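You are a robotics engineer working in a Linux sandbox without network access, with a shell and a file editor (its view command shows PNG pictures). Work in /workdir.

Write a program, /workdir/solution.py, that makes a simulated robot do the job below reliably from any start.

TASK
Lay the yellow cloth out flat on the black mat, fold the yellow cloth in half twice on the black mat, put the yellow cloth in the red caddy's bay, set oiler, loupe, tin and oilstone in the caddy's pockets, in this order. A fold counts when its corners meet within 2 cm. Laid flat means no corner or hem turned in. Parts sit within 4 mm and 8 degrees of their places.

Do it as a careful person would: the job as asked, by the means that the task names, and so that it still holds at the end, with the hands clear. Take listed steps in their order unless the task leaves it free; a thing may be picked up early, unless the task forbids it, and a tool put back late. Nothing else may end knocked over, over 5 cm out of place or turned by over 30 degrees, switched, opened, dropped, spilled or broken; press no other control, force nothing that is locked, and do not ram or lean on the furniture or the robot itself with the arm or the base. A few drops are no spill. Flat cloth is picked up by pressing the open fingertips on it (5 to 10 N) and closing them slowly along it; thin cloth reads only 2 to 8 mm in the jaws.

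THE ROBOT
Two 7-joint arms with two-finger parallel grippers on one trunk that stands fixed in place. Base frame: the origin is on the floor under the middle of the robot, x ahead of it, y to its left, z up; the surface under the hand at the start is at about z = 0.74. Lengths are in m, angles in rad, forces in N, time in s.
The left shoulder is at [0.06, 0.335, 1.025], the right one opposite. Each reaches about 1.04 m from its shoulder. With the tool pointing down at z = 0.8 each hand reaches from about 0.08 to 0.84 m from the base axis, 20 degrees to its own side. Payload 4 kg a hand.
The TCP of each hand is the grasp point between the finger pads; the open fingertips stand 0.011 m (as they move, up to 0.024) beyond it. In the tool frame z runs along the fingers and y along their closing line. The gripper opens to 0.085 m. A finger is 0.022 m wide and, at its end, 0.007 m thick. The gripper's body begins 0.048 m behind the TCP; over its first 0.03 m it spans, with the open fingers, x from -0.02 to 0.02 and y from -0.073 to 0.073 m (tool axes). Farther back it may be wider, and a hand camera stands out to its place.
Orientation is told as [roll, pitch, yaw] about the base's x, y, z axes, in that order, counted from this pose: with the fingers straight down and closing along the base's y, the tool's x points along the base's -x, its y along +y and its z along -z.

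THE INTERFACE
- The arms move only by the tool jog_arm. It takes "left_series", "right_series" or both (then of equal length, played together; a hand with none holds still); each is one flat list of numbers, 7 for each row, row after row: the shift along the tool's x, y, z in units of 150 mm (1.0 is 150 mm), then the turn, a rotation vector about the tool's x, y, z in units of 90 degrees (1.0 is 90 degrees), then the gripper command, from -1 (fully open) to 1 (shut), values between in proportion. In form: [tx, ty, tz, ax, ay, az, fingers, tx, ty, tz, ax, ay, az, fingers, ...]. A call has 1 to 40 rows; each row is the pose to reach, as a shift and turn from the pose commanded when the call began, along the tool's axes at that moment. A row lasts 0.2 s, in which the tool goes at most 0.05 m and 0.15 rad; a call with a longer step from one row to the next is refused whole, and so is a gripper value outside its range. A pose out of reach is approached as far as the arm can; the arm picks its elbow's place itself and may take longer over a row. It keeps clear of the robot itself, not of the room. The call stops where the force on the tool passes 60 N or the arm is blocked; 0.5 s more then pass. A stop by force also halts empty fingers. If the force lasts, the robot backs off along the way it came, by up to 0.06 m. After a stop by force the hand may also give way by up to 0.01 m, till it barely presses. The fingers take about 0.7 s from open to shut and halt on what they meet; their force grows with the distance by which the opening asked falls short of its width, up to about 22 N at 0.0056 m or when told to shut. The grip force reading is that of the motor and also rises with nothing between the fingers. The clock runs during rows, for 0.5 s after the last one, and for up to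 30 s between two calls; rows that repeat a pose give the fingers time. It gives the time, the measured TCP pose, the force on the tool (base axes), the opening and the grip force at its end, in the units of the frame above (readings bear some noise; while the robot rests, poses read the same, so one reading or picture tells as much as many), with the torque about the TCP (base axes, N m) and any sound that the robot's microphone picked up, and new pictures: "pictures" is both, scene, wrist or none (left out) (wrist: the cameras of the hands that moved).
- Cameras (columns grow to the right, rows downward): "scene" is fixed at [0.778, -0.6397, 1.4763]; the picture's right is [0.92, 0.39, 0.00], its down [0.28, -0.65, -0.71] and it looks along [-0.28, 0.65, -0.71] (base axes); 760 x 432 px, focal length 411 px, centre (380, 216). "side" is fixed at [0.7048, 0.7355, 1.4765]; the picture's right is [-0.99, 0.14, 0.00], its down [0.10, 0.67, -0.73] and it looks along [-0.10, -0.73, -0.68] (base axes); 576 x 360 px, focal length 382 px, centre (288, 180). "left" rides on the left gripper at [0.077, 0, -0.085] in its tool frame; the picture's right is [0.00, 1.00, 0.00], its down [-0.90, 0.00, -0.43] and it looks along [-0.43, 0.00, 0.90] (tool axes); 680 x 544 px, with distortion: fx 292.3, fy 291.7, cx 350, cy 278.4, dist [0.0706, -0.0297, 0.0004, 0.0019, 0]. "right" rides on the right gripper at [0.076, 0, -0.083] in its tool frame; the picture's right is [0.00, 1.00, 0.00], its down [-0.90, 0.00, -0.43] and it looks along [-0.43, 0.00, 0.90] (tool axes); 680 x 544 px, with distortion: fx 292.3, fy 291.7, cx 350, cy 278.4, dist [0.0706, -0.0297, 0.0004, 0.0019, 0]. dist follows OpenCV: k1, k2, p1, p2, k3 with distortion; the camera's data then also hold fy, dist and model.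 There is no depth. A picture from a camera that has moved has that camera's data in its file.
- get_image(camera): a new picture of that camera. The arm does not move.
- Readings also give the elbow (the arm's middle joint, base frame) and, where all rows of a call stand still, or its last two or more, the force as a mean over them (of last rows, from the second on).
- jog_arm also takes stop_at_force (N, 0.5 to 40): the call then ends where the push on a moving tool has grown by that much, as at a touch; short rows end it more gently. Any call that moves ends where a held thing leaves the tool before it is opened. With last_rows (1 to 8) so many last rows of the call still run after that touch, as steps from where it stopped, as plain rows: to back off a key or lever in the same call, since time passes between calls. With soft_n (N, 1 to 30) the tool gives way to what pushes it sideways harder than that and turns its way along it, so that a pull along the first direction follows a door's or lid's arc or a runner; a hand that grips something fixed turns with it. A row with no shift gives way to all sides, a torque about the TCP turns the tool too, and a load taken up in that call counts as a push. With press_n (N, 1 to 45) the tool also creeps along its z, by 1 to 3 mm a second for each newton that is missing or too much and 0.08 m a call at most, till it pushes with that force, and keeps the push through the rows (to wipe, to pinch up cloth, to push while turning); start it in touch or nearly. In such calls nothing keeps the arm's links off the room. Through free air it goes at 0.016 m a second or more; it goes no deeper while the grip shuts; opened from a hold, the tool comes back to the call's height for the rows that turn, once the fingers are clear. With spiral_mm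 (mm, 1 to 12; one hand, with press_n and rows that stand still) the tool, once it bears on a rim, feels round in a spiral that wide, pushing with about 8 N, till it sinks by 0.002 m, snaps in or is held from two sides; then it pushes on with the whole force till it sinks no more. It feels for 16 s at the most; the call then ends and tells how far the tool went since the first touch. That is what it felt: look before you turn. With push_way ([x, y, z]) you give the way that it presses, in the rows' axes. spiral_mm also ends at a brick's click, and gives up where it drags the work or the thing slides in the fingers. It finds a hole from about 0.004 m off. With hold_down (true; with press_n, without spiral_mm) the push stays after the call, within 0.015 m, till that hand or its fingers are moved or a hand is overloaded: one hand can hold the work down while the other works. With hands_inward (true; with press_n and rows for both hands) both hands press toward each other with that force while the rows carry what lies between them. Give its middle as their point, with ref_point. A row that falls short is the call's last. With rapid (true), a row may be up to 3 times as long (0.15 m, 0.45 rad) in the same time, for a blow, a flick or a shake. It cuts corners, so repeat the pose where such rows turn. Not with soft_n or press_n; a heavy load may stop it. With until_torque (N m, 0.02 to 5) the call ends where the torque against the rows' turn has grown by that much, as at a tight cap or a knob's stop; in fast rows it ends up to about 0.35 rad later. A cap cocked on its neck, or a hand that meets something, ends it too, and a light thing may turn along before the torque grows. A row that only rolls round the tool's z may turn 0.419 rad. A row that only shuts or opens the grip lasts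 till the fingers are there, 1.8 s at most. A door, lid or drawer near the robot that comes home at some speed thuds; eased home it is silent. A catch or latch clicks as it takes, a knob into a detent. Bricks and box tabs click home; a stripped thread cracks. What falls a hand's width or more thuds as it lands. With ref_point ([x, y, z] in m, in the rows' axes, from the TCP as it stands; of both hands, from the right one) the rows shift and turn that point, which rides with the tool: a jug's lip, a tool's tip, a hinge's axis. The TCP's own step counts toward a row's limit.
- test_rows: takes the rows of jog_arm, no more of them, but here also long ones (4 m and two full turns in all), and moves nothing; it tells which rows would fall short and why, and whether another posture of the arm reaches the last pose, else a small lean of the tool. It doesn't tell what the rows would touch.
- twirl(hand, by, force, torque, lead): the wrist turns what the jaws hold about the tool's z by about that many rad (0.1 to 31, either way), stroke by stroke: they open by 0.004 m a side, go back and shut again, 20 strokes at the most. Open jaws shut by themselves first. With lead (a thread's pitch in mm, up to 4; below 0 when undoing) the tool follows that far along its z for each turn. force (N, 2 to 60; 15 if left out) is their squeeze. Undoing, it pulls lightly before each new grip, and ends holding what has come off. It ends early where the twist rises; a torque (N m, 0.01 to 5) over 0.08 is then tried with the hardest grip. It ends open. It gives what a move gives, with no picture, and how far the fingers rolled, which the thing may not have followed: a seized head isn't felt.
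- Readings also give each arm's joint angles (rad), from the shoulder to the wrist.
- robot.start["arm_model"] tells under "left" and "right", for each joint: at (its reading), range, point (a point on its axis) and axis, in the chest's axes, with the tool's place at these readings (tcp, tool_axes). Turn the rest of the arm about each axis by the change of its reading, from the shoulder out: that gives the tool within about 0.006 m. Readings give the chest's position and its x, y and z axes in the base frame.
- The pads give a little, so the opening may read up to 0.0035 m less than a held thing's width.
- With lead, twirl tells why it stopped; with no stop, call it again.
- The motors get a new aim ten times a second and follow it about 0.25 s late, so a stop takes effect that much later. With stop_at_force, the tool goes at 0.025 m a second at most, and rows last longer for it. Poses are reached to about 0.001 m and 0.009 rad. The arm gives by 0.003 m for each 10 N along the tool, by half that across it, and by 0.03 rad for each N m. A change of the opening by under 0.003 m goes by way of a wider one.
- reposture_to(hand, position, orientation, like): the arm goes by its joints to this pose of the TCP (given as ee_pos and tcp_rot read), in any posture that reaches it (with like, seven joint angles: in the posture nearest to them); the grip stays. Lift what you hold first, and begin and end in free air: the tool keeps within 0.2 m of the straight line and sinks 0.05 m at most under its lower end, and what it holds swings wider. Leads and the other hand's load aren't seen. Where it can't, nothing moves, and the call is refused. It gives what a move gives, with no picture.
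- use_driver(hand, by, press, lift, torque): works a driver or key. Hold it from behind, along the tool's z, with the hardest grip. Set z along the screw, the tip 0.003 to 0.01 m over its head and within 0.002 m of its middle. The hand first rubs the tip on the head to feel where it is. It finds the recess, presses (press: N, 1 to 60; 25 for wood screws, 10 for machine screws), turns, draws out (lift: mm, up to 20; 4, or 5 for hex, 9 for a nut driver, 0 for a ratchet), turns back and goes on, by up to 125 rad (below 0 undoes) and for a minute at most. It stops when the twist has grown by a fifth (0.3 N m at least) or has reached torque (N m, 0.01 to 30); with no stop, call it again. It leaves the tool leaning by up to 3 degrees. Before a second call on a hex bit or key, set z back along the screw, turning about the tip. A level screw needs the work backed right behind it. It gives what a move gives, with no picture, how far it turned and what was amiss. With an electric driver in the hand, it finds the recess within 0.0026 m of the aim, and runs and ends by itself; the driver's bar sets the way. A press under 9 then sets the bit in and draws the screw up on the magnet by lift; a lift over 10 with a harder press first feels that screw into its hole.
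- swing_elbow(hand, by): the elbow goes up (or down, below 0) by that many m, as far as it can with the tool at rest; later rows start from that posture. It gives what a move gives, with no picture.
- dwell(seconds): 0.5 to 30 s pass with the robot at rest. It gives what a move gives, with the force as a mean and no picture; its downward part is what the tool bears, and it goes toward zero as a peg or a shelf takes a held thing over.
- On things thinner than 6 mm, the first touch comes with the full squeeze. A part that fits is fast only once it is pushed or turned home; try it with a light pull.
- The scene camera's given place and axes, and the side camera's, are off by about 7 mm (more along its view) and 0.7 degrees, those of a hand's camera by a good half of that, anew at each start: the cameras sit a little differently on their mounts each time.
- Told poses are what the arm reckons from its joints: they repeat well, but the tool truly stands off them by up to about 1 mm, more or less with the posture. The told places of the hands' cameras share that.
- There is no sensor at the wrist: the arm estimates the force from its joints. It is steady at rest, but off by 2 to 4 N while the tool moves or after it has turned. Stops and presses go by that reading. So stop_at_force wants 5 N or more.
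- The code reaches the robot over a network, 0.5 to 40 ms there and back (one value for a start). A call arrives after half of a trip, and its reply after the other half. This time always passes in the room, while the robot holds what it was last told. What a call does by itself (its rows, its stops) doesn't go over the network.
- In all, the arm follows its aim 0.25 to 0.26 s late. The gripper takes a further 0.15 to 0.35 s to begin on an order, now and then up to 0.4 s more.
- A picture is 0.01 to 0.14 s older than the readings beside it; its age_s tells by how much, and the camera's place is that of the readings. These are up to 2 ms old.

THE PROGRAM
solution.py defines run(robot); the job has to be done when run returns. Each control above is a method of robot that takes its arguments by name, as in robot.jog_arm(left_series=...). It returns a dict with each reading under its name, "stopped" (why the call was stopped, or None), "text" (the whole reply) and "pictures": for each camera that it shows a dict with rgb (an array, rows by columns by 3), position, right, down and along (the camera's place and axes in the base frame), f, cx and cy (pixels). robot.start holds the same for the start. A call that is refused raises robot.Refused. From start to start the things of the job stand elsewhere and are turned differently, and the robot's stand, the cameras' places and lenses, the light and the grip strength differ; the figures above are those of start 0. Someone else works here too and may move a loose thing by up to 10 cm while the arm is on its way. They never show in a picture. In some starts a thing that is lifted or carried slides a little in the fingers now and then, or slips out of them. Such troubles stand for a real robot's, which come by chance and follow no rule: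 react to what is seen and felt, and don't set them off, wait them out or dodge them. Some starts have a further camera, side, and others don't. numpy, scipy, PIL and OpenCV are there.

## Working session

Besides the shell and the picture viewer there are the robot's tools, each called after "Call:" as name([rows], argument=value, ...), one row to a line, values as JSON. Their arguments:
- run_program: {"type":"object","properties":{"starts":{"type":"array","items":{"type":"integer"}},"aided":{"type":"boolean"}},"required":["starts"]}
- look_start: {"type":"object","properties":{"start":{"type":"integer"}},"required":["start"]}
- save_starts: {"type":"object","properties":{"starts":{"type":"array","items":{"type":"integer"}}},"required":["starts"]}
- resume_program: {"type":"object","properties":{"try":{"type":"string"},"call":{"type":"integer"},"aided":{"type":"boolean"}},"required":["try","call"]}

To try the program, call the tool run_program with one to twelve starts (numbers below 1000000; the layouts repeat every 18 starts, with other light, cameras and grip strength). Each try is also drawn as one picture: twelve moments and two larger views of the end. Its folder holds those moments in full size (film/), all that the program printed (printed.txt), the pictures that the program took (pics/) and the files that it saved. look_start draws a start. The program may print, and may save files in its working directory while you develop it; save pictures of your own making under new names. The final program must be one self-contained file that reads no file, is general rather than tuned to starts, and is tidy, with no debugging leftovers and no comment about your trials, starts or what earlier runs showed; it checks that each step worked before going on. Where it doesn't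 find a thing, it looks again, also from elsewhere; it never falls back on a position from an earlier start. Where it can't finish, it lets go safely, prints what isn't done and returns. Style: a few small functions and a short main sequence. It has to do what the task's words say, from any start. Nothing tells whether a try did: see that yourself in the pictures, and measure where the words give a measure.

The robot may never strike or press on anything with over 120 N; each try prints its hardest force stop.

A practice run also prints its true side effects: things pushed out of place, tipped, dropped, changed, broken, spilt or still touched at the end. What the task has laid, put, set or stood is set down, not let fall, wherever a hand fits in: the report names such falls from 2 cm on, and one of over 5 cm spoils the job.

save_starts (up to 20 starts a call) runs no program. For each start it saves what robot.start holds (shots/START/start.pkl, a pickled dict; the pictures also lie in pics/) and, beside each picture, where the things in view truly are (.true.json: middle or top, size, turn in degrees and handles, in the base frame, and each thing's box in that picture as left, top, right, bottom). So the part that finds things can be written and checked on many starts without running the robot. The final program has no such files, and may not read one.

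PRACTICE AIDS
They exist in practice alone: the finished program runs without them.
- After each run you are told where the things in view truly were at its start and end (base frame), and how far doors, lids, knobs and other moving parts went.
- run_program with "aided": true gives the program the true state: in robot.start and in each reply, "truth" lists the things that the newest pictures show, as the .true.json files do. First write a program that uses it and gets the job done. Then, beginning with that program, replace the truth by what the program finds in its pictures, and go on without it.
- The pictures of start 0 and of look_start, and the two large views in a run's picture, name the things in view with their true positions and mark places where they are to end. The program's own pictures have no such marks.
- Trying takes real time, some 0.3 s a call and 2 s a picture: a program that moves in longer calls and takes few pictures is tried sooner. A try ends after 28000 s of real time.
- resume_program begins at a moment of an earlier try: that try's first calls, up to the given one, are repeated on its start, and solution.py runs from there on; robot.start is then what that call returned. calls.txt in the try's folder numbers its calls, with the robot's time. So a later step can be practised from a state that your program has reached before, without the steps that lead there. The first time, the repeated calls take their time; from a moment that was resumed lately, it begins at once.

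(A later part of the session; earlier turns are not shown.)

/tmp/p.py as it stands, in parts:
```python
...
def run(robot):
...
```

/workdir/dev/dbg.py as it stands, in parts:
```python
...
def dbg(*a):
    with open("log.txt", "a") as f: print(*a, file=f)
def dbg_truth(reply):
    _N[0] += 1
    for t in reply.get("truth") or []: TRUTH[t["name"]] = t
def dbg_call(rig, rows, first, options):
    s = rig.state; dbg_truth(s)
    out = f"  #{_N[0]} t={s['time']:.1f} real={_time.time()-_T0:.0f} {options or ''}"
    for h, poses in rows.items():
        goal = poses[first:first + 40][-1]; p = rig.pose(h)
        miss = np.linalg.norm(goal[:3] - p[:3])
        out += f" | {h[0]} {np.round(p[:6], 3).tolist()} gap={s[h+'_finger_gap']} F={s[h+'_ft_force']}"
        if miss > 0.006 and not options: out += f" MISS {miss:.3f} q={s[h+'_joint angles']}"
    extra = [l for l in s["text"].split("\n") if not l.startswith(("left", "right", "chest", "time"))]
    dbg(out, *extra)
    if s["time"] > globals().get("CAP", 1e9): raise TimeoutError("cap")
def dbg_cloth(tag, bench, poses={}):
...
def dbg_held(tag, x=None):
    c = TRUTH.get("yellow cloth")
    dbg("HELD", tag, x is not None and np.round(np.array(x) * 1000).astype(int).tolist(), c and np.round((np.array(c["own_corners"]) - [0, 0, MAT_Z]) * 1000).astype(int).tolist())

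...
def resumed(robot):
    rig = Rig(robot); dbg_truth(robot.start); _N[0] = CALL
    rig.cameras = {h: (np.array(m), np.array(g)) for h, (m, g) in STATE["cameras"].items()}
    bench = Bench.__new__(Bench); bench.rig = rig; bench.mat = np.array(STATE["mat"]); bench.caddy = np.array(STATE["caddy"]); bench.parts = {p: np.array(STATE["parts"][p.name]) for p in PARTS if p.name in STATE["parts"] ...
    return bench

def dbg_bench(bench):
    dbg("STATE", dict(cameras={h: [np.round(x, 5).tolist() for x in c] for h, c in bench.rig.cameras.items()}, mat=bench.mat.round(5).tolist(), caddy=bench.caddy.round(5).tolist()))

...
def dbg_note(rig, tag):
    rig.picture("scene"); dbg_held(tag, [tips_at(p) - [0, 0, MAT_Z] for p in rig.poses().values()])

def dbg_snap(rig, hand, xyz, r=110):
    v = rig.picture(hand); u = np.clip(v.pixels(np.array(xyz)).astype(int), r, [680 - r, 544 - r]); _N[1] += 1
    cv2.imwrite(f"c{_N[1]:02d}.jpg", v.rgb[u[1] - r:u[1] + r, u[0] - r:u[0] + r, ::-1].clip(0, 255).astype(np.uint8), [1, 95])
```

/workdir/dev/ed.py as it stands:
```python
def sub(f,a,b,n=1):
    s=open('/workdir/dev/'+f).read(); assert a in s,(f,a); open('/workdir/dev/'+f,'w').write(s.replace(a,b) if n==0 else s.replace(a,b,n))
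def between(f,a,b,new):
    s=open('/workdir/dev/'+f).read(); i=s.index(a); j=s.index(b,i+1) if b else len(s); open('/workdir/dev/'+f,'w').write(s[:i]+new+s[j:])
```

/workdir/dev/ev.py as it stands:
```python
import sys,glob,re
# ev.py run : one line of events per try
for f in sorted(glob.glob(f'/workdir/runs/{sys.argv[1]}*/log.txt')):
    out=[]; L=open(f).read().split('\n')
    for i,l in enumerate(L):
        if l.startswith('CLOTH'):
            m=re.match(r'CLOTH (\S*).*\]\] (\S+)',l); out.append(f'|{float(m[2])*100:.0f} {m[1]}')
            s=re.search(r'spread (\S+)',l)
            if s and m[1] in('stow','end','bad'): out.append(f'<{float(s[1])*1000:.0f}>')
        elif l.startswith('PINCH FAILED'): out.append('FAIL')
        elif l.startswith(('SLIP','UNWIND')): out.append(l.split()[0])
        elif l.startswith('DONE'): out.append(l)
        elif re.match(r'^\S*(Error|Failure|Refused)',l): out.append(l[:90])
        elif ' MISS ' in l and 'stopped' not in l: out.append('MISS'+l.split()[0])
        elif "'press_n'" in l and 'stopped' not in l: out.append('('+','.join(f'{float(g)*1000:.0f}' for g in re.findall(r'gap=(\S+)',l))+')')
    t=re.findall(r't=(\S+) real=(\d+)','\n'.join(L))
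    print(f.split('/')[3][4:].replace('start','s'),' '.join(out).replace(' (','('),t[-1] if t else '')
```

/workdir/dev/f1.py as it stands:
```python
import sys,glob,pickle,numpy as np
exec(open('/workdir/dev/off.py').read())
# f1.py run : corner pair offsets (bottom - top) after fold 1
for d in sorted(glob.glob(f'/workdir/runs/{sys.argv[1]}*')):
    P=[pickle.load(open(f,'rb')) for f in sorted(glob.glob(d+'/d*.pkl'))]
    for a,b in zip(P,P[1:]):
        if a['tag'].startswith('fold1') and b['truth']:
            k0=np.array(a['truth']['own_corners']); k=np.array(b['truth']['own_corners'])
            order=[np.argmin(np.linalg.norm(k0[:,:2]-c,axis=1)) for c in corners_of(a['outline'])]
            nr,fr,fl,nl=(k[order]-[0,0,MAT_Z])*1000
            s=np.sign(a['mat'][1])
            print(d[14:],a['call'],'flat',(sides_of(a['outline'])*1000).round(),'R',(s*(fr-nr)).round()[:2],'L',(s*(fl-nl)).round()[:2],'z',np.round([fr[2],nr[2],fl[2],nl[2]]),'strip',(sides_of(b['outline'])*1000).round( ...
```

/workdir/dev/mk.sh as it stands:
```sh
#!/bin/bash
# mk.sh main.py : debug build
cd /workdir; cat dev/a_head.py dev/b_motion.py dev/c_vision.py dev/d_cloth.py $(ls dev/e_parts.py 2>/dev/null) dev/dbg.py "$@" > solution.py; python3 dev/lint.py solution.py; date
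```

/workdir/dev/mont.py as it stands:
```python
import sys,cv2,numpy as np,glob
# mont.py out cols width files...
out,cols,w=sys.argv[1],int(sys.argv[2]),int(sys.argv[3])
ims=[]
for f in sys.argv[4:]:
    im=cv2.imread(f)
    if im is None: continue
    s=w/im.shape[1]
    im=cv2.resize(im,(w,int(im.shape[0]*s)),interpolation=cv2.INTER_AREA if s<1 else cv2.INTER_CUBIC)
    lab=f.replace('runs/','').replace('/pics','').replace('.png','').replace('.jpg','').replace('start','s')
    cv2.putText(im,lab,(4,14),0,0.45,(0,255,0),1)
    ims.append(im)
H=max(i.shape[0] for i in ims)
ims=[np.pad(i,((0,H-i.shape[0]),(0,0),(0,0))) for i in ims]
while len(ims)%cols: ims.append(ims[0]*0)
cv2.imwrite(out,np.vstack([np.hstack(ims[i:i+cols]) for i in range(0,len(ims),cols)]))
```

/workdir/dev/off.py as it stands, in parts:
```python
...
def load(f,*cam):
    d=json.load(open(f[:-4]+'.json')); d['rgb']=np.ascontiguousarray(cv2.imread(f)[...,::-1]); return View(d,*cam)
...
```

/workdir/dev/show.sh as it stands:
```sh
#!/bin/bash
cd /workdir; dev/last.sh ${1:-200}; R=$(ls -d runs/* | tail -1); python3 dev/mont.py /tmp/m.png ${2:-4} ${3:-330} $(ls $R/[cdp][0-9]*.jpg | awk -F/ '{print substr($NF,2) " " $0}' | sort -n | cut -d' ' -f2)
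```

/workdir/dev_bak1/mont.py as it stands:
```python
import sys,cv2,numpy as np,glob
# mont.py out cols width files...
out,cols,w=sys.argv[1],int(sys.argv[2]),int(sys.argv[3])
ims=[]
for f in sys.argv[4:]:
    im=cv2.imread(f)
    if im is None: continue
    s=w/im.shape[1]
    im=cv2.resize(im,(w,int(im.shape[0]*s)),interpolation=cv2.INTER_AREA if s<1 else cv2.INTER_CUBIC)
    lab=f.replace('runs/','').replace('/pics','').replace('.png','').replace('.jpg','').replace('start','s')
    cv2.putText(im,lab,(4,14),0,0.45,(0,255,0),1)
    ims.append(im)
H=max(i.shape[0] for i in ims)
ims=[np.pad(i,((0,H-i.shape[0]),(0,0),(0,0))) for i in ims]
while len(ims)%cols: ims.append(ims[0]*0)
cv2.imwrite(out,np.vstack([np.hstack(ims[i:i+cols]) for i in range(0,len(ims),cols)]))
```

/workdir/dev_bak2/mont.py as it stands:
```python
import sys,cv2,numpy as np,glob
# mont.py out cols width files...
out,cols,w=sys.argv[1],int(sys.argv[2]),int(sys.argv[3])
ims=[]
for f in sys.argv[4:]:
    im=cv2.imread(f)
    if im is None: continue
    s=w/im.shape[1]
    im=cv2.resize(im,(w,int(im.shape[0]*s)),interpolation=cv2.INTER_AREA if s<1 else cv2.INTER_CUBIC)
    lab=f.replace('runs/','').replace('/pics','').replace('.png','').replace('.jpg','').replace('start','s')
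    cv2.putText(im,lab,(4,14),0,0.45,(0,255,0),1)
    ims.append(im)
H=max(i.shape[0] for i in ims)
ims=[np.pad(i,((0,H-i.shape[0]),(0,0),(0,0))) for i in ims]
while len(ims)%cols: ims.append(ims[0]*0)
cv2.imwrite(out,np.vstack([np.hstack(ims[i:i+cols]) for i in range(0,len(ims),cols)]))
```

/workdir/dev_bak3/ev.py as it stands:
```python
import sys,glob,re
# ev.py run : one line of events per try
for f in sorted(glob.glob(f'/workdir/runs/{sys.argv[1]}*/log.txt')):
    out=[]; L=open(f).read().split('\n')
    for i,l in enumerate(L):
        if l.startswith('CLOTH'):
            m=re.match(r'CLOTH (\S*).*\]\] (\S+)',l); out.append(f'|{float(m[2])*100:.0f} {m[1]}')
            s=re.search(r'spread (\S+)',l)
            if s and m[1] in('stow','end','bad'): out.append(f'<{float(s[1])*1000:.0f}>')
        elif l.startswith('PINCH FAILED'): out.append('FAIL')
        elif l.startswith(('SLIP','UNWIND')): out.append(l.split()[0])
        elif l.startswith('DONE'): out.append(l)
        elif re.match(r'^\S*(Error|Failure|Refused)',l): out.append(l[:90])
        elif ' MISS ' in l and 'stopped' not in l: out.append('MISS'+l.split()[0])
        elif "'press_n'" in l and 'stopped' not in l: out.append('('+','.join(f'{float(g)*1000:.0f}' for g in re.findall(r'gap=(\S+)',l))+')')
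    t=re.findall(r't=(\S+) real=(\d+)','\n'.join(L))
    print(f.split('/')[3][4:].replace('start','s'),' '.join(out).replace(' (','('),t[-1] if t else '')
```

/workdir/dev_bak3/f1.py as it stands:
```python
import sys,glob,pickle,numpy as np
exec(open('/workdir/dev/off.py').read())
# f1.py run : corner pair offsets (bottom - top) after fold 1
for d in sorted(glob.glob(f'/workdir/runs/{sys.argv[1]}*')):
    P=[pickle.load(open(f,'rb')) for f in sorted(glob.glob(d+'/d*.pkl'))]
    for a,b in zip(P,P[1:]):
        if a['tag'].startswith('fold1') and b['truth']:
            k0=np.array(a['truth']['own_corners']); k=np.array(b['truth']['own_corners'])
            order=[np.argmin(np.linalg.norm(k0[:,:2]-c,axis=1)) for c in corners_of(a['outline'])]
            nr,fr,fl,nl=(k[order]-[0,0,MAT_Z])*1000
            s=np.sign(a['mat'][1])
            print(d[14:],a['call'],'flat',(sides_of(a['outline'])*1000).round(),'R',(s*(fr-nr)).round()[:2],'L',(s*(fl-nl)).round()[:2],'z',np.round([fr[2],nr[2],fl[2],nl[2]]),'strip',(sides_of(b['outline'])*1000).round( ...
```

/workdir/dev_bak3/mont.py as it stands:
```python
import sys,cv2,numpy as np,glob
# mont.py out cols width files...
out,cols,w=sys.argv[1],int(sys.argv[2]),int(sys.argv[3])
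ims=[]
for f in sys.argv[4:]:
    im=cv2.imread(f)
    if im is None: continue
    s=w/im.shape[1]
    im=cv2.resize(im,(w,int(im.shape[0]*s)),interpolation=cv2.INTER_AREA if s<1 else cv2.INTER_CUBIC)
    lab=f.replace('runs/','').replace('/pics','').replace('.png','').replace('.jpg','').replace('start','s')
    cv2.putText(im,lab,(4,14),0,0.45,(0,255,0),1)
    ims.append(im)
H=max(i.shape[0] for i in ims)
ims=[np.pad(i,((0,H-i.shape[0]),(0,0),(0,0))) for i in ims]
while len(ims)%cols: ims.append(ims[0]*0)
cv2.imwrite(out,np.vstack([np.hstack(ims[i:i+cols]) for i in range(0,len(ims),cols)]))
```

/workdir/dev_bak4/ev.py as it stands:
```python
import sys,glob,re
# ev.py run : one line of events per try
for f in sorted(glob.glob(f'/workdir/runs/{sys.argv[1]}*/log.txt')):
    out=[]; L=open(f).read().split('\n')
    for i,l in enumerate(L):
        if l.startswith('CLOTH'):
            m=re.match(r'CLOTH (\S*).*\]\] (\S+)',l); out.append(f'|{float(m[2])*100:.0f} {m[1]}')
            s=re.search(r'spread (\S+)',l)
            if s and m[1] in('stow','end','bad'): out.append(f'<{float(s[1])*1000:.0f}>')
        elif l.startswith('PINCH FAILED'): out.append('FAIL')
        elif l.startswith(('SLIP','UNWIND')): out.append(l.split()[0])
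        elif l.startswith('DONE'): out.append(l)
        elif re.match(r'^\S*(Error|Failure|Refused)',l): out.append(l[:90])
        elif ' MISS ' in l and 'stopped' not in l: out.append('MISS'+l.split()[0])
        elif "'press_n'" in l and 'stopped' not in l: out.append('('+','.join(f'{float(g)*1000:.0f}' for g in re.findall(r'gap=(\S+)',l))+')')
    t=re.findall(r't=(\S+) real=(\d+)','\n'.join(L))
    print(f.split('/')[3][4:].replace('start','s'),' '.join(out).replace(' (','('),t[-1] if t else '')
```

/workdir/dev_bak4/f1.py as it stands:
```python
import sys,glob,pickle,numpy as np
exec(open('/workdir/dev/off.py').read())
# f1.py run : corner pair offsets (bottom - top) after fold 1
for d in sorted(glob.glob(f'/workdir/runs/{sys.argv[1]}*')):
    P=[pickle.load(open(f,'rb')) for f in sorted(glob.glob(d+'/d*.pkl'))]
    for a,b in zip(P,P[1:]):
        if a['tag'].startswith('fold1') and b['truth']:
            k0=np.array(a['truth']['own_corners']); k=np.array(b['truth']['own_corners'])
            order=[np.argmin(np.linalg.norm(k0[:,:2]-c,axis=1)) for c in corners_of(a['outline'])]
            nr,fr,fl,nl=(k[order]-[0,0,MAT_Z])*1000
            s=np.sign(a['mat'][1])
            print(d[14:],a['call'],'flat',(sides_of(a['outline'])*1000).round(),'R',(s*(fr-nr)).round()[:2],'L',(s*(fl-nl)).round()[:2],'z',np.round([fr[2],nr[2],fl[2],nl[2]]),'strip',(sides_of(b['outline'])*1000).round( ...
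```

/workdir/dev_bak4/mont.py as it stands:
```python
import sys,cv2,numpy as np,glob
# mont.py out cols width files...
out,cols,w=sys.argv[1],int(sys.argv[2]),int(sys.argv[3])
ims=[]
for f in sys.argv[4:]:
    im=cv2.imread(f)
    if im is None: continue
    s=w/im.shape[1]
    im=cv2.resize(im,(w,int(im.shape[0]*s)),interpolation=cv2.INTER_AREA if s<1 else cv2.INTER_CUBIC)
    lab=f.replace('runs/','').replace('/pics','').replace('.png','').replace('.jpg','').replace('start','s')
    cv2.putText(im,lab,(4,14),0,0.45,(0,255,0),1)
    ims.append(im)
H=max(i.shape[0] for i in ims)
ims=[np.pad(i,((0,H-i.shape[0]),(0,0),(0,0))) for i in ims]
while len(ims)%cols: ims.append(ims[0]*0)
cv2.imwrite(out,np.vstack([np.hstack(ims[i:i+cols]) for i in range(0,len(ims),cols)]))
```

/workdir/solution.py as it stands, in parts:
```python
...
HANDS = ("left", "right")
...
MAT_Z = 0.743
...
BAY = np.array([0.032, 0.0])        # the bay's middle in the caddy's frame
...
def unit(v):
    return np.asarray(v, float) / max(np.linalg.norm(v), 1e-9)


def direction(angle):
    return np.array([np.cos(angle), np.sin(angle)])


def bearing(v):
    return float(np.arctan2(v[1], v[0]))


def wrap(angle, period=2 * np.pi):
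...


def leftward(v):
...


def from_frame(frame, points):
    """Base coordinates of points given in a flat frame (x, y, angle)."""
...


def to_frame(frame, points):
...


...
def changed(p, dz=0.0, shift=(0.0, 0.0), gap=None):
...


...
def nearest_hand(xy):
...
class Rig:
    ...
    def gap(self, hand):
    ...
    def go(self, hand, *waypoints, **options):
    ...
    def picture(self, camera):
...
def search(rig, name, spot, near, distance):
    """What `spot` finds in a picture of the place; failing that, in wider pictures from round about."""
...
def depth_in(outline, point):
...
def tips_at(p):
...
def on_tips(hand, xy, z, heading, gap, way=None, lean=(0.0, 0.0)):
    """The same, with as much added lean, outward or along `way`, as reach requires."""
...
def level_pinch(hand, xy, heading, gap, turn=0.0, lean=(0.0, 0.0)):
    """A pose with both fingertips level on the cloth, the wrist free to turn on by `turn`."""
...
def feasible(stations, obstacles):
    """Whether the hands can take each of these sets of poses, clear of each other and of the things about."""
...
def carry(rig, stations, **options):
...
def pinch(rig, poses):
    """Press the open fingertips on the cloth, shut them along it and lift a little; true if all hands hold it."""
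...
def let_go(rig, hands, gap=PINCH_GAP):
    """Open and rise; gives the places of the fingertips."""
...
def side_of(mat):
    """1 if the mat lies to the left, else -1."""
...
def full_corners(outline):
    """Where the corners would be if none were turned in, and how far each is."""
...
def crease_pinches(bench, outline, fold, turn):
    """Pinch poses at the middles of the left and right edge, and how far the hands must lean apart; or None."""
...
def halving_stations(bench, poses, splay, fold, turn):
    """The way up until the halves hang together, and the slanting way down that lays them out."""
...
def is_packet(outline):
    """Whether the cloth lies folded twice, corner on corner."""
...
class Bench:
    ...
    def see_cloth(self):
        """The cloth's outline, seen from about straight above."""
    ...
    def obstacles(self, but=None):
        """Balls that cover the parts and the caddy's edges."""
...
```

```bash
cd /workdir && python3 dev/ev.py 064; python3 dev/f1.py 064
```

```text
s0 |28 one(2) |35 far(2,2) MISS#48 |39 hem(1,3) MISS#59 |55 far(0,3) FAIL MISS#72 |53 far(3,3) MISS#79 |39 one(3) MISS#90 |42 far(2,2) MISS#104 |48 hem(2,3) MISS#115 |83 drag MISS#127 |86 drag |99 iron |99 iron |99 iron |98 hem(2,2) MISS#170 |98 drag |99 drag |100 drag |100 iron |99 iron |99 hem(2,2) MISS#227 |90 drag |99 drag |100 iron TimeoutError: cap ('622.4', '1277')
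s1 |25 one(4) MISS#32 |33 far(3,3) MISS#47 |39 hem(2,2) MISS#58 |79 drag |89 drag |100 iron |100 fold1(2,2) MISS#95 |51 fold2(4,6) MISS#108 |28 stow <48>(2) MISS#122 |28 one(2) |40 far(1,2) MISS#149 |43 hem(2,2) MISS#160 |64 hem(2,2) MISS#174 |71 hem(2,3) MISS#187 |87 drag |98 drag |98 iron |99 iron |99 iron |99 hem(2,0) FAIL MISS#243 |95 drag |99 drag |99 iron TimeoutError: cap ('620.4', '1350')
s10 |25 one(2) MISS#32 |27 hem(2,3) MISS#46 |43 far(2,2) MISS#57 |30 far(2,2) MISS#69 |39 far(2,2) MISS#80 |56 one(3) MISS#91 |33 far(2,2) MISS#103 |28 hem(2,2) MISS#114 |65 hem(1,2) MISS#125 |73 drag |79 drag |80 drag |82 hem(0,4) FAIL MISS#167 |79 drag |80 drag |83 hem(1,4) MISS#195 |78 hem(1,2) MISS#209 |82 hem(1,2) MISS#221 |81 hem(1,2) MISS#234 |80 drag TimeoutError: cap ('623.2', '1454')
s12 |22 one FAIL |22 one(4) |17 one(2) MISS#55 |43 far(2,2) MISS#68 |52 hem(2,2) MISS#79 |83 drag |84 drag |98 iron |98 fold1(3,3) MISS#118 |51 fold2(4,4) MISS#131 |26 stow <22>(4) MISS#145 |23 one(2) MISS#160 |40 far(2,2) MISS#174 |47 hem(3,2) MISS#185 |65 hem(4,2) MISS#196 |58 hem(2,2) MISS#207 |59 hem(2,2) MISS#218 |85 drag |98 drag |98 drag |99 iron |99 fold1 TimeoutError: cap ('622.7', '1512')
s3 |25 one(2) |40 far(1,2) MISS#46 |43 far(4,2) MISS#61 |46 hem(2,2) MISS#72 |70 hem(2,8) MISS#83 |85 drag |98 drag |100 iron |100 iron |100 iron |100 iron |100 fold1(2,2) MISS#147 |51 fold2(4,10) MISS#160 |29 one(8) MISS#175 |39 far(2,0) FAIL MISS#188 |39 far(3,1) MISS#195 |51 hem(3,2) MISS#206 |67 hem(2,2) MISS#217 |79 drag |84 drag |84 drag TimeoutError: cap ('622.0', '1442')
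s6 |23 one(2) MISS#32 |33 far(1,2) |34 far(9,1) MISS#60 |44 hem(3,4) MISS#71 |57 far(2,2) MISS#83 |43 one(3) |45 far(1,2) MISS#107 SLIP MISS#109 |30 far(2,2) MISS#121 |29 far(3,2) MISS#133 |58 one(2) MISS#144 |29 far(2,4) MISS#156 |31 one(2) |46 far(1,2) MISS#181 |42 hem(5,2) MISS#192 |74 drag MISS#204 |84 drag |96 iron |97 iron |97 fold1 TimeoutError: cap ('623.7', '1523')
s7 |26 one(2) MISS#32 |36 far(3,2) MISS#46 |31 hem(2,2) MISS#57 |70 hem(2,2) MISS#68 |88 drag |100 iron |100 fold1(2,2) MISS#96 |51 fold2(4,8) MISS#109 |28 stow <18>(2) MISS#122 |40 one(2) MISS#137 |39 far(2,2) MISS#151 |59 hem(2,2) MISS#162 |84 drag |90 drag |98 iron |98 iron |98 iron |98 hem(1,1) MISS#218 |87 drag |98 drag |100 iron |100 fold1(2,4) MISS#257 TimeoutError: cap ('620.9', '1423')
s8 |28 one(3) MISS#32 |38 far(2,2) MISS#46 |57 far(2,3) MISS#57 |67 hem(2,2) MISS#68 |89 drag |99 drag |99 iron |99 fold1(2,3) MISS#105 |51 fold2(5,4) MISS#118 |27 stow <31>(4) MISS#131 |26 one(2) MISS#145 |24 far(4,3) MISS#159 |29 one(2) MISS#170 |35 far(3,3) MISS#182 |31 hem(2,3) MISS#193 |32 one(2) MISS#206 |43 far(2,2) MISS#218 |48 hem(2,2) MISS#229 |82 drag |94 drag TimeoutError: cap ('620.5', '1559')
064_start1 90 flat [296. 274. 294. 278.] R [-3. -4.] L [-7. -1.] z [1. 1. 8. 1.] strip [282. 145. 279. 148.] 0.524 0.756
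064_start12 113 flat [298. 268. 295. 272.] R [-2. -7.] L [-2. -1.] z [1. 4. 1. 3.] strip [277. 150. 278. 149.] 0.521 0.755
064_start3 141 flat [269. 292. 270. 297.] R [11.  4.] L [-1. -1.] z [22.  1.  9.  7.] strip [300. 138. 300. 131.] 0.521 0.765
064_start7 90 flat [274. 296. 274. 295.] R [ 1. -4.] L [ 0. -1.] z [10.  5.  3.  1.] strip [300. 137. 301. 136.] 0.522 0.754
064_start8 100 flat [296. 275. 296. 272.] R [-1. -5.] L [-5. -3.] z [3. 3. 5. 1.] strip [276. 148. 280. 147.] 0.528 0.754
```

```bash
cd /workdir && cat > dev/tagv.py <<'EOF'
import sys,glob,pickle,subprocess
# tagv.py RUN TAG N W : N pictures from each picture with that tag on
fs=[]; n=int(sys.argv[3])
for d in sorted(glob.glob(f'/workdir/runs/{sys.argv[1]}*')):
    P=sorted(glob.glob(d+'/d*.pkl'),key=lambda f:int(f.split('/d')[-1][:-4]))
    for i,f in enumerate(P):
        if pickle.load(open(f,'rb'))['tag'].startswith(sys.argv[2]) and i+1<len(P): fs+=[P[min(i+k,len(P)-1)][:-3]+'jpg' for k in range(n)]
subprocess.run(['python3','/workdir/dev/mont.py','/tmp/m.png',sys.argv[5] if len(sys.argv)>5 else str(n),sys.argv[4]]+fs)
EOF
python3 dev/tagv.py 064 fold2 3 260 6; for s in 1 12 3 7 8; do echo s$s; grep -A34 -m1 "CLOTH fold2" runs/064_start$s/log.txt | grep -E "^(CLOTH|HELD|PACKET)" | cut -c1-170; done
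```

```text
s1
CLOTH fold2 [[0.781, -0.017, 0.744], [0.502, -0.002, 0.744], [0.499, -0.006, 0.744], [0.774, -0.018, 0.751]] 0.51 0.756 hems [0.279, 0.005, 0.275, 0.007] spread 0.282 #10
HELD laid [[580, 116, 17], [581, 15, 17]] [[706, 23, 1], [689, 2, 1], [670, -17, 6], [684, 15, 11]]
PACKET? 0.293 [0.138 0.168 0.133 0.132] [0.172 0.168]
CLOTH stow [[0.665, 0.027, 0.744], [0.655, 0.008, 0.744], [0.637, -0.012, 0.748], [0.633, 0.002, 0.751]] 0.28 0.772 hems [0.021, 0.027, 0.015, 0.041] spread 0.048 #116
HELD towed [[450, 499, 244], [678, 145, 25]] [[674, 31, 1], [663, 14, 1], [641, -7, 7], [640, 9, 8]]
PACKET? 0.292 [0.137 0.168 0.118 0.145] [0.172 0.167]
CLOTH one [[0.674, 0.031, 0.744], [0.663, 0.014, 0.744], [0.641, -0.007, 0.75], [0.64, 0.009, 0.751]] 0.28 0.773 hems [0.02, 0.03, 0.016, 0.04] spread 0.05 #132
s12
CLOTH fold2 [[0.509, -0.336, 0.746], [0.786, -0.322, 0.747], [0.788, -0.315, 0.744], [0.511, -0.335, 0.744]] 0.51 0.755 hems [0.277, 0.007, 0.278, 0.002] spread 0.28 #126
HELD laid [[580, -204, 18], [581, -289, 17]] [[675, -315, 1], [693, -316, 7], [700, -313, 4], [679, -305, 2]]
PACKET? 0.273 [0.147 0.148 0.14  0.147] [0.151 0.158]
CLOTH stow [[0.675, -0.315, 0.744], [0.686, -0.309, 0.751], [0.695, -0.305, 0.75], [0.681, -0.304, 0.746]] 0.26 0.76 hems [0.013, 0.01, 0.014, 0.013] spread 0.022 #139
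HELD towed [[449, 182, 244], [789, -786, 13]] [[669, -739, 3], [671, -764, 7], [675, -770, 4], [672, -749, 6]]
PACKET? 0.22 [0.134 0.118 0.139 0.143] [0.149 0.147]
CLOTH one [[0.668, -0.739, 0.746], [0.669, -0.763, 0.75], [0.674, -0.769, 0.747], [0.671, -0.748, 0.749]] 0.23 0.781 hems [0.024, 0.008, 0.021, 0.009] spread 0.031 #154
s3
CLOTH fold2 [[0.544, 0.004, 0.744], [0.555, 0.008, 0.765], [0.84, -0.013, 0.752], [0.841, -0.012, 0.75]] 0.51 0.765 hems [0.012, 0.286, 0.001, 0.297] spread 0.297 #155
HELD laid [[630, 111, 18], [629, 20, 18]] [[756, 27, 13], [729, 20, 1], [763, 20, 13], [769, 50, 1]]
PACKET? 0.299 [0.15  0.144 0.153 0.138] [0.184 0.157]
CLOTH one [[0.756, 0.027, 0.756], [0.729, 0.02, 0.744], [0.754, 0.019, 0.754], [0.779, 0.055, 0.747]] 0.29 0.775 hems [0.028, 0.025, 0.044, 0.036] spread 0.061 #170
CLOTH far 15.9 [[0.646, 0.042, 0.752], [0.745, 0.162, 0.756], [0.741, 0.169, 0.762], [0.721, -0.012, 0.751]] 0.39 0.779 hems [0.156, 0.008, 0.182, 0.092] spread 0.182 #18
s7
CLOTH fold2 [[0.494, 0.053, 0.748], [0.495, 0.049, 0.753], [0.792, 0.037, 0.746], [0.792, 0.038, 0.744]] 0.51 0.754 hems [0.004, 0.297, 0.001, 0.298] spread 0.298 #104
HELD laid [[580, 159, 18], [581, 70, 18]] [[695, 52, 2], [687, 49, 2], [695, 34, 5], [693, 36, 1]]
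PACKET? 0.276 [0.139 0.135 0.16  0.139] [0.154 0.165]
CLOTH stow [[0.639, 0.047, 0.745], [0.632, 0.045, 0.745], [0.639, 0.029, 0.749], [0.637, 0.031, 0.744]] 0.28 0.768 hems [0.007, 0.017, 0.003, 0.016] spread 0.018 #117
HELD towed [[450, 526, 245], [787, -285, 8]] [[648, -10, 1], [643, -13, 1], [668, -244, 6], [672, -212, 2]]
PACKET? 0.39 [0.117 0.281 0.136 0.237] [0.148 0.284]
CLOTH one [[0.648, -0.01, 0.744], [0.643, -0.013, 0.744], [0.668, -0.244, 0.749], [0.672, -0.212, 0.745]] 0.4 0.784 hems [0.006, 0.232, 0.032, 0.203] spread 0.235 #132
s8
CLOTH fold2 [[0.502, -0.053, 0.746], [0.776, -0.065, 0.748], [0.781, -0.062, 0.744], [0.503, -0.048, 0.746]] 0.51 0.754 hems [0.274, 0.006, 0.278, 0.005] spread 0.279 #11
HELD laid [[579, 71, 18], [580, -31, 17]] [[673, -51, 7], [687, -48, 10], [699, -38, 5], [698, -35, 1]]
PACKET? 0.281 [0.155 0.136 0.142 0.151] [0.157 0.155]
CLOTH stow [[0.671, -0.052, 0.752], [0.685, -0.048, 0.757], [0.699, -0.038, 0.75], [0.697, -0.036, 0.744]] 0.27 0.768 hems [0.015, 0.017, 0.003, 0.031] spread 0.031 #126
HELD towed [[450, 443, 244], [787, -386, 9]] [[658, -329, 9], [667, -348, 7], [679, -370, 5], [672, -363, 2]]
PACKET? 0.258 [0.128 0.126 0.142 0.151] [0.156 0.155]
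CLOTH one [[0.658, -0.329, 0.753], [0.666, -0.346, 0.751], [0.677, -0.369, 0.748], [0.672, -0.363, 0.745]] 0.26 0.783 hems [0.019, 0.025, 0.008, 0.037] spread 0.044 #140
```

View /tmp/m.png

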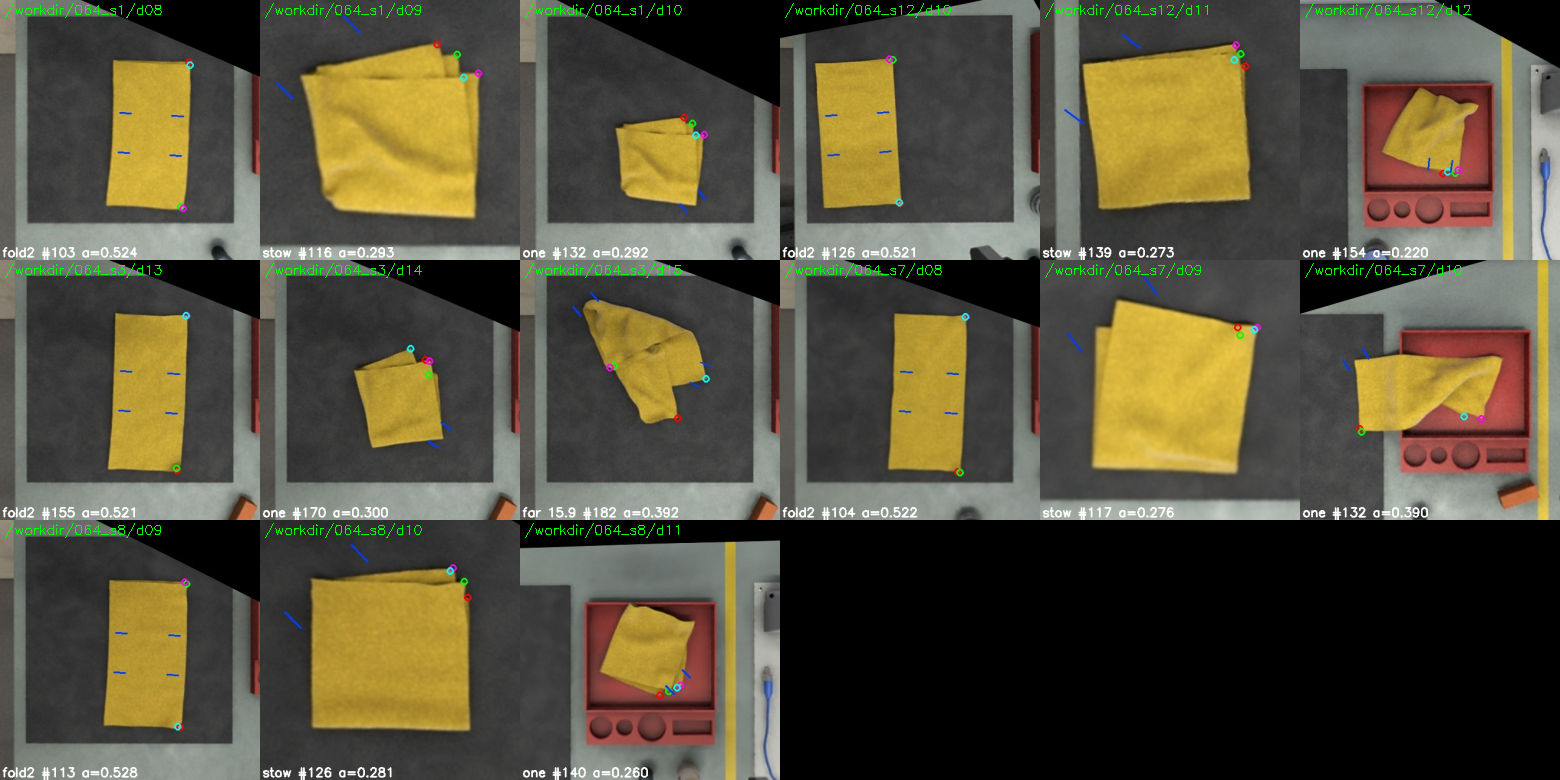

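```bash
cd /workdir && cat > dev/res.py <<'EOF'
import sys,re,glob,pickle,json,numpy as np
# res.py TRY@CALL[,TRY@CALL...] [lines] : constants for resumed runs -> /tmp/res.py
out=[]
for item in sys.argv[1].split(','):
    name,call=item.split('@'); d=f'/workdir/runs/{name}'; call=int(call)
    eye=json.load(open(sorted(glob.glob(d+'/pics/*_scene.json'))[0]))['position']
    m=re.search(r'^STATE (.*)$',open(d+'/log.txt').read(),re.M) or re.search(r'^STATE=(.*)$',open(d+'/solution.py').read(),re.M)
    S=eval(m[1]); P=min((pickle.load(open(f,'rb')) for f in glob.glob(d+'/d*.pkl')),key=lambda p:abs(p['call']-call))
    S['parts']={k:np.round(v,4).tolist() for k,v in P['parts'].items()}; S['cloth']=((P['outline'].min(0)+P['outline'].max(0))/2).round(3).tolist()
    out.append(dict(S,call=call,eye=eye))
open('/tmp/res.py','w').write(f"\nSTATES={out}\n"+'\n'.join(sys.argv[2:])+'\n')
EOF
cat > /tmp/p.py <<'EOF'
exec(open('/workdir/dev/ed.py').read())
sub('dbg.py','''dbg_truth(robot.start); _N[0] = CALL''','''dbg_truth(robot.start); eye = rig.picture("scene").eye
    STATE = min(globals()["STATES"], key=lambda s: np.linalg.norm(eye - s["eye"])); _N[0] = STATE["call"] + 1''')
sub('dbg.py','''np.array(STATE["cloth"])
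''','''np.array(STATE["cloth"]); dbg_bench(bench)
''')
sub('dbg.py','if miss > 0.006','if miss > 0.012')
EOF
python3 /tmp/p.py
cat > dev/e31.py <<'EOF'

def snap(rig, tag, xy):
    dbg_note(rig, tag); dbg_snap(rig, "scene", [*xy[:2], MAT_Z + 0.02], 55)

def halve(bench, outline, fold):
    rig, turn = bench.rig, fold.turn * side_of(bench.mat)
    poses, splay = crease_pinches(bench, outline, fold, turn)
    dbg_held("strip")
    if poses and pinch(rig, poses):
        dbg("HELD gaps", rig.gap("left"), rig.gap("right"))
        up, down = halving_stations(bench, rig.poses(), splay, fold, turn)
        way = direction(bench.mat[2] + fold.way)
        carry(rig, up, speed=0.1, hold=2)
        dbg_note(rig, "up")
        carry(rig, down, speed=0.1)
        dbg_note(rig, "laid")
        if fold.stroke:
            carry(rig, [{hand: changed(p, 0, run * way, 0.015) for hand, p in down[-1].items()}
                        for run in (0.001, 0.002, 0.003, 0.004, fold.stroke)], speed=0.04)
        bench.cloth = np.mean(let_go(rig, HANDS, 0.02), axis=0) - 0.07 * way
        dbg_snap(rig, "scene", [*bench.cloth, MAT_Z], 50)

def stow(bench, outline):
    rig, corners, hand = bench.rig, full_corners(outline)[0], nearest_hand(bench.caddy)
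    middle, inward = corners[1:3].mean(0), unit(corners[0] - corners[1])
    p = level_pinch(hand, middle + (DEPTH - depth_in(outline, middle)) * inward, bearing(leftward(inward)), GAP3, -1.57)
    dbg_cloth("stow", bench, {hand: p})
    if not (feasible([{hand: p}], bench.obstacles()) and pinch(rig, {hand: p})):
        return
    dbg("HELD gaps", rig.gap(hand)); dbg_note(rig, "pinched")
    begun = to_frame(bench.caddy, tips_at(p)[:2])
    route = [(begun + [(BAY[0] - begun[0]) * np.sin(a), 0.1 * (np.cos(a) - 1)], 0.02, -a) for a in np.linspace(0, np.pi / 2, 6)[1:]]
    route += [(BAY + [0, y], height, -np.pi / 2) for y, height in ((0.16, 0.04), (0.06, 0.04), (-0.02, 0.025), (-0.075, 0.01))]
    level = p[3] + wrap(bench.caddy[2] - bearing(-inward))
    path = [on_tips(hand, from_frame(bench.caddy, xy), MAT_Z + height, level + heading, 0.0) for xy, height, heading in route]
    for part in (path[:5], path[5:7], path[7:]):
        rig.go(hand, *part, speed=0.08)
        snap(rig, "tow", part[-1][:2] + [0, 0.05])
    bench.cloth = let_go(rig, [hand], 0.025)[0] + [0, 0.06]

@guarded
def run(robot):
    bench = resumed(robot); rig = bench.rig
    halve(bench, bench.see_cloth(), F2); outline = bench.see_cloth()
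    if is_packet(outline) and GAP3:
        stow(bench, outline); is_packet(bench.see_cloth())
    dbg_cloth("end", bench)
EOF
cat > dev/shown.sh <<'EOF'
#!/bin/bash
# shown.sh N COLS W [CUT] : report and montage of the newest N runs
cd /workdir; F=""
for R in $(ls -d runs/* | tail -$1); do echo "== $R"; grep -E "^(CLOTH|HELD|PINCH|SLIP|EXC|[A-Za-z.]*Error|  File|.*Failure)|Force stop|blocked" $R/log.txt | sed -E 's/hems \[[^]]*\] //; s/, /,/g' | cut -c1-${4:-170}
F="$F $(ls $R/[cdp][0-9]*.jpg | awk -F/ '{print substr($NF,2) " " $0}' | sort -n | cut -d' ' -f2)"; done
python3 dev/mont.py /tmp/m.png $2 $3 $F; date
EOF
chmod +x dev/shown.sh; grep -h MISS runs/064_start7/log.txt | head -3 | cut -c1-330
python3 dev/res.py 057_start15@111,064_start7@104,064_start1@103 "F2=FOLDS[1]._replace(gap=0.046,start=(-0.17,0),way=0.0,lean=0.0,stroke=0); DEPTH=0.006; GAP3=0.04" && dev/mk.sh /tmp/res.py dev/e31.py
```

```text
  #32 t=64.8 real=108  | l [0.351, -0.05, 0.781, -2.025, -0.001, 0.005] gap=0.002 F=[-0.1, -0.8, -1.1] MISS 0.006 q=[0.651, 0.791, -0.421, 1.714, 0.449, 0.738, 0.726]
  #46 t=105.1 real=202  | l [0.817, 0.279, 0.784, -1.248, 0.158, -0.479] gap=0.0029 F=[-1.0, -0.9, 0.5] MISS 0.008 q=[-0.232, 1.384, -0.602, 0.438, 0.099, 1.255, 1.36] | r [0.566, 0.033, 0.782, 0.854, -0.008, -0.002] gap=0.002 F=[1.1, -2.1, -1.6] MISS 0.008 q=[0.44, 1.045, -0.412, 1.091, 0.4, 1.086, 0.002]
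  #57 t=131.3 real=272  | l [0.625, 0.227, 0.785, -0.827, 0.006, -0.002] gap=0.0016 F=[0.5, 0.1, -0.5] MISS 0.006 q=[0.03, 0.913, -0.279, 1.347, 0.279, 0.913, 0.45] | r [0.579, -0.002, 0.783, 1.114, 0.003, 0.002] gap=0.0023 F=[-0.6, 0.7, -2.4] MISS 0.007 q=[0.353, 1.03, -0.463, 1.152, 0.456, 1.054, 0.272]
unused: ['put_cloth_away', 'set_part', 'STATES']
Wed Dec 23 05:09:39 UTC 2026
```

Call:
resume_program(try="064_start7", call=104, aided=true)

```text
start 7: the program ran to its end; ended at 312 s after 36 calls; force stops 0; side effects: none; picture: runs/065_start7/film.png
truly, at the start (base frame, m): yellow cloth middle [0.344, -0.173, 0.757], its own corners [[0.271, -0.233, 0.741], [0.3, -0.135, 0.741], [0.358, -0.042, 0.741], [0.314, -0.217, 0.742]], 26% lying open; black mat top [0.67, 0.145, 0.743], turned -90.0 degrees; red caddy's bay top [0.732, -0.21, 0.744], turned -90.0 degrees; black loupe middle [0.477, -0.125, 0.76], turned -107.0 degrees; small oiler middle [0.412, -0.244, 0.799], turned 134.0 degrees; marking blue tin middle [0.389, 0.031, 0.756], turned 131.0 degrees; orange oilstone middle [0.525, -0.311, 0.752], turned 108.0 degrees; blue lead middle [0.562, -0.475, 0.746]; red caddy middle [0.7, -0.21, 0.755], turned -90.0 degrees; blue plug middle [0.682, -0.433, 0.751], turned -90.0 degrees; blue plug middle [0.682, -0.517, 0.751], turned -90.0 degrees; yellow plug middle [0.682, -0.583, 0.751], turned -90.0 degrees; yellow lead middle [0.562, -0.625, 0.746]; yellow plug middle [0.682, -0.667, 0.751], turned -90.0 degrees
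truly, at the end (base frame, m): yellow cloth middle [0.722, -0.209, 0.75], its own corners [[0.696, -0.113, 0.757], [0.64, -0.161, 0.757], [0.637, -0.158, 0.753], [0.699, -0.122, 0.745]], 30% lying open; black mat top [0.67, 0.145, 0.743], turned -90.0 degrees; red caddy's bay top [0.732, -0.21, 0.744], turned -90.0 degrees; black loupe middle [0.477, -0.125, 0.76], turned -107.0 degrees; small oiler middle [0.412, -0.244, 0.799], turned 134.0 degrees; marking blue tin middle [0.389, 0.031, 0.756], turned 131.0 degrees; orange oilstone middle [0.525, -0.311, 0.752], turned 108.0 degrees; red caddy middle [0.7, -0.21, 0.755], turned -90.0 degrees; blue plug middle [0.682, -0.433, 0.751], turned -90.0 degrees; blue lead middle [0.562, -0.475, 0.746]
```

Call:
resume_program(try="064_start1", call=103, aided=true)

```text
start 1: the program ran to its end; ended at 304 s after 36 calls; force stops 0; side effects: none; picture: runs/066_start1/film.png
truly, at the start (base frame, m): yellow cloth middle [0.387, -0.197, 0.756], its own corners [[0.313, -0.264, 0.741], [0.369, -0.156, 0.741], [0.421, -0.118, 0.762], [0.328, -0.276, 0.744]], 25% lying open; black mat top [0.67, 0.095, 0.743], turned -90.0 degrees; red caddy's bay top [0.732, -0.26, 0.744], turned -90.0 degrees; black loupe middle [0.413, -0.075, 0.76], turned -11.0 degrees; small oiler middle [0.525, -0.432, 0.799], turned 89.0 degrees; marking blue tin middle [0.468, -0.208, 0.756], turned -169.0 degrees; orange oilstone middle [0.483, -0.337, 0.752], turned 46.0 degrees; red caddy middle [0.7, -0.26, 0.755], turned -90.0 degrees; blue plug middle [0.682, -0.483, 0.751], turned -90.0 degrees; blue lead middle [0.562, -0.525, 0.746]; blue plug middle [0.682, -0.567, 0.751], turned -90.0 degrees;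 yellow plug middle [0.682, -0.633, 0.751], turned -90.0 degrees; yellow lead middle [0.562, -0.675, 0.746]
truly, at the end (base frame, m): yellow cloth middle [0.729, -0.263, 0.751], its own corners [[0.689, -0.175, 0.748], [0.674, -0.188, 0.745], [0.644, -0.212, 0.748], [0.65, -0.211, 0.745]], 29% lying open; black mat top [0.67, 0.095, 0.743], turned -90.0 degrees; red caddy's bay top [0.732, -0.26, 0.744], turned -90.0 degrees; black loupe middle [0.413, -0.075, 0.76], turned -11.0 degrees; small oiler middle [0.525, -0.432, 0.799], turned 89.0 degrees; marking blue tin middle [0.468, -0.208, 0.756], turned -169.0 degrees; orange oilstone middle [0.483, -0.337, 0.752], turned 46.0 degrees; red caddy middle [0.7, -0.26, 0.755], turned -90.0 degrees; blue plug middle [0.682, -0.483, 0.751], turned -90.0 degrees
truly, parts that move: door lever turns from 0 (shut) to 40 (open) degrees: -0 at the start, -0 to -0 on the way, -0 at the end
```

```bash
cd /workdir && dev/shown.sh 2 6 260
```

```text
== runs/065_start7
HELD strip False [[494,53,5],[495,49,10],[792,37,3],[792,38,1]]
HELD gaps 0.0044 0.0023
HELD up [[501,159,140],[501,69,139]] [[561,88,1],[481,50,7],[538,60,6],[585,99,1]]
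HELD laid [[666,159,16],[666,71,16]] [[562,99,1],[541,61,1],[590,56,12],[591,103,1]]
CLOTH stow [[0.562,0.099,0.744],[0.539,0.058,0.744],[0.589,0.055,0.754],[0.591,0.103,0.744]] 0.26 0.793 spread 0.069 #121
HELD gaps 0.002
HELD pinched [[450,485,245],[680,134,18]] [[560,100,1],[559,51,1],[590,55,9],[591,103,1]]
HELD tow [[450,485,245],[734,33,23]] [[626,160,12],[598,88,15],[594,93,10],[631,140,1]]
HELD tow [[450,485,245],[733,-150,39]] [[698,20,12],[637,-36,6],[634,-33,5],[689,-11,1]]
HELD tow [[450,485,245],[733,-285,11]] [[696,-113,14],[640,-162,14],[637,-158,10],[699,-122,2]]
CLOTH end [[0.696,-0.113,0.757],[0.64,-0.161,0.757],[0.637,-0.158,0.753],[0.699,-0.122,0.745]] 0.3 0.772 spread 0.074 #140
== runs/066_start1
HELD strip False [[781,-17,1],[502,-2,1],[499,-6,1],[774,-18,8]]
HELD gaps 0.0027 0.0027
HELD up [[500,115,139],[501,16,140]] [[552,30,1],[517,33,1],[505,3,16],[526,4,17]]
HELD laid [[666,117,15],[666,17,16]] [[551,35,1],[529,37,1],[545,-5,4],[554,2,1]]
CLOTH stow [[0.551,0.035,0.744],[0.529,0.037,0.744],[0.545,-0.005,0.747],[0.554,0.001,0.744]] 0.28 0.772 spread 0.045 #120
HELD gaps 0.002
HELD pinched [[451,435,246],[677,80,14]] [[543,37,1],[540,30,1],[559,-7,3],[564,0,1]]
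HELD tow [[451,435,246],[732,-20,22]] [[627,87,5],[614,73,1],[599,35,3],[607,36,1]]
HELD tow [[451,435,246],[732,-199,41]] [[692,-51,2],[675,-56,1],[649,-84,1],[652,-86,1]]
HELD tow [[451,435,246],[733,-334,9]] [[689,-175,5],[675,-188,2],[643,-214,8],[650,-211,2]]
CLOTH end [[0.689,-0.175,0.748],[0.674,-0.188,0.745],[0.644,-0.212,0.748],[0.65,-0.211,0.745]] 0.29 0.768 spread 0.058 #139
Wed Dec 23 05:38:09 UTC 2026
```

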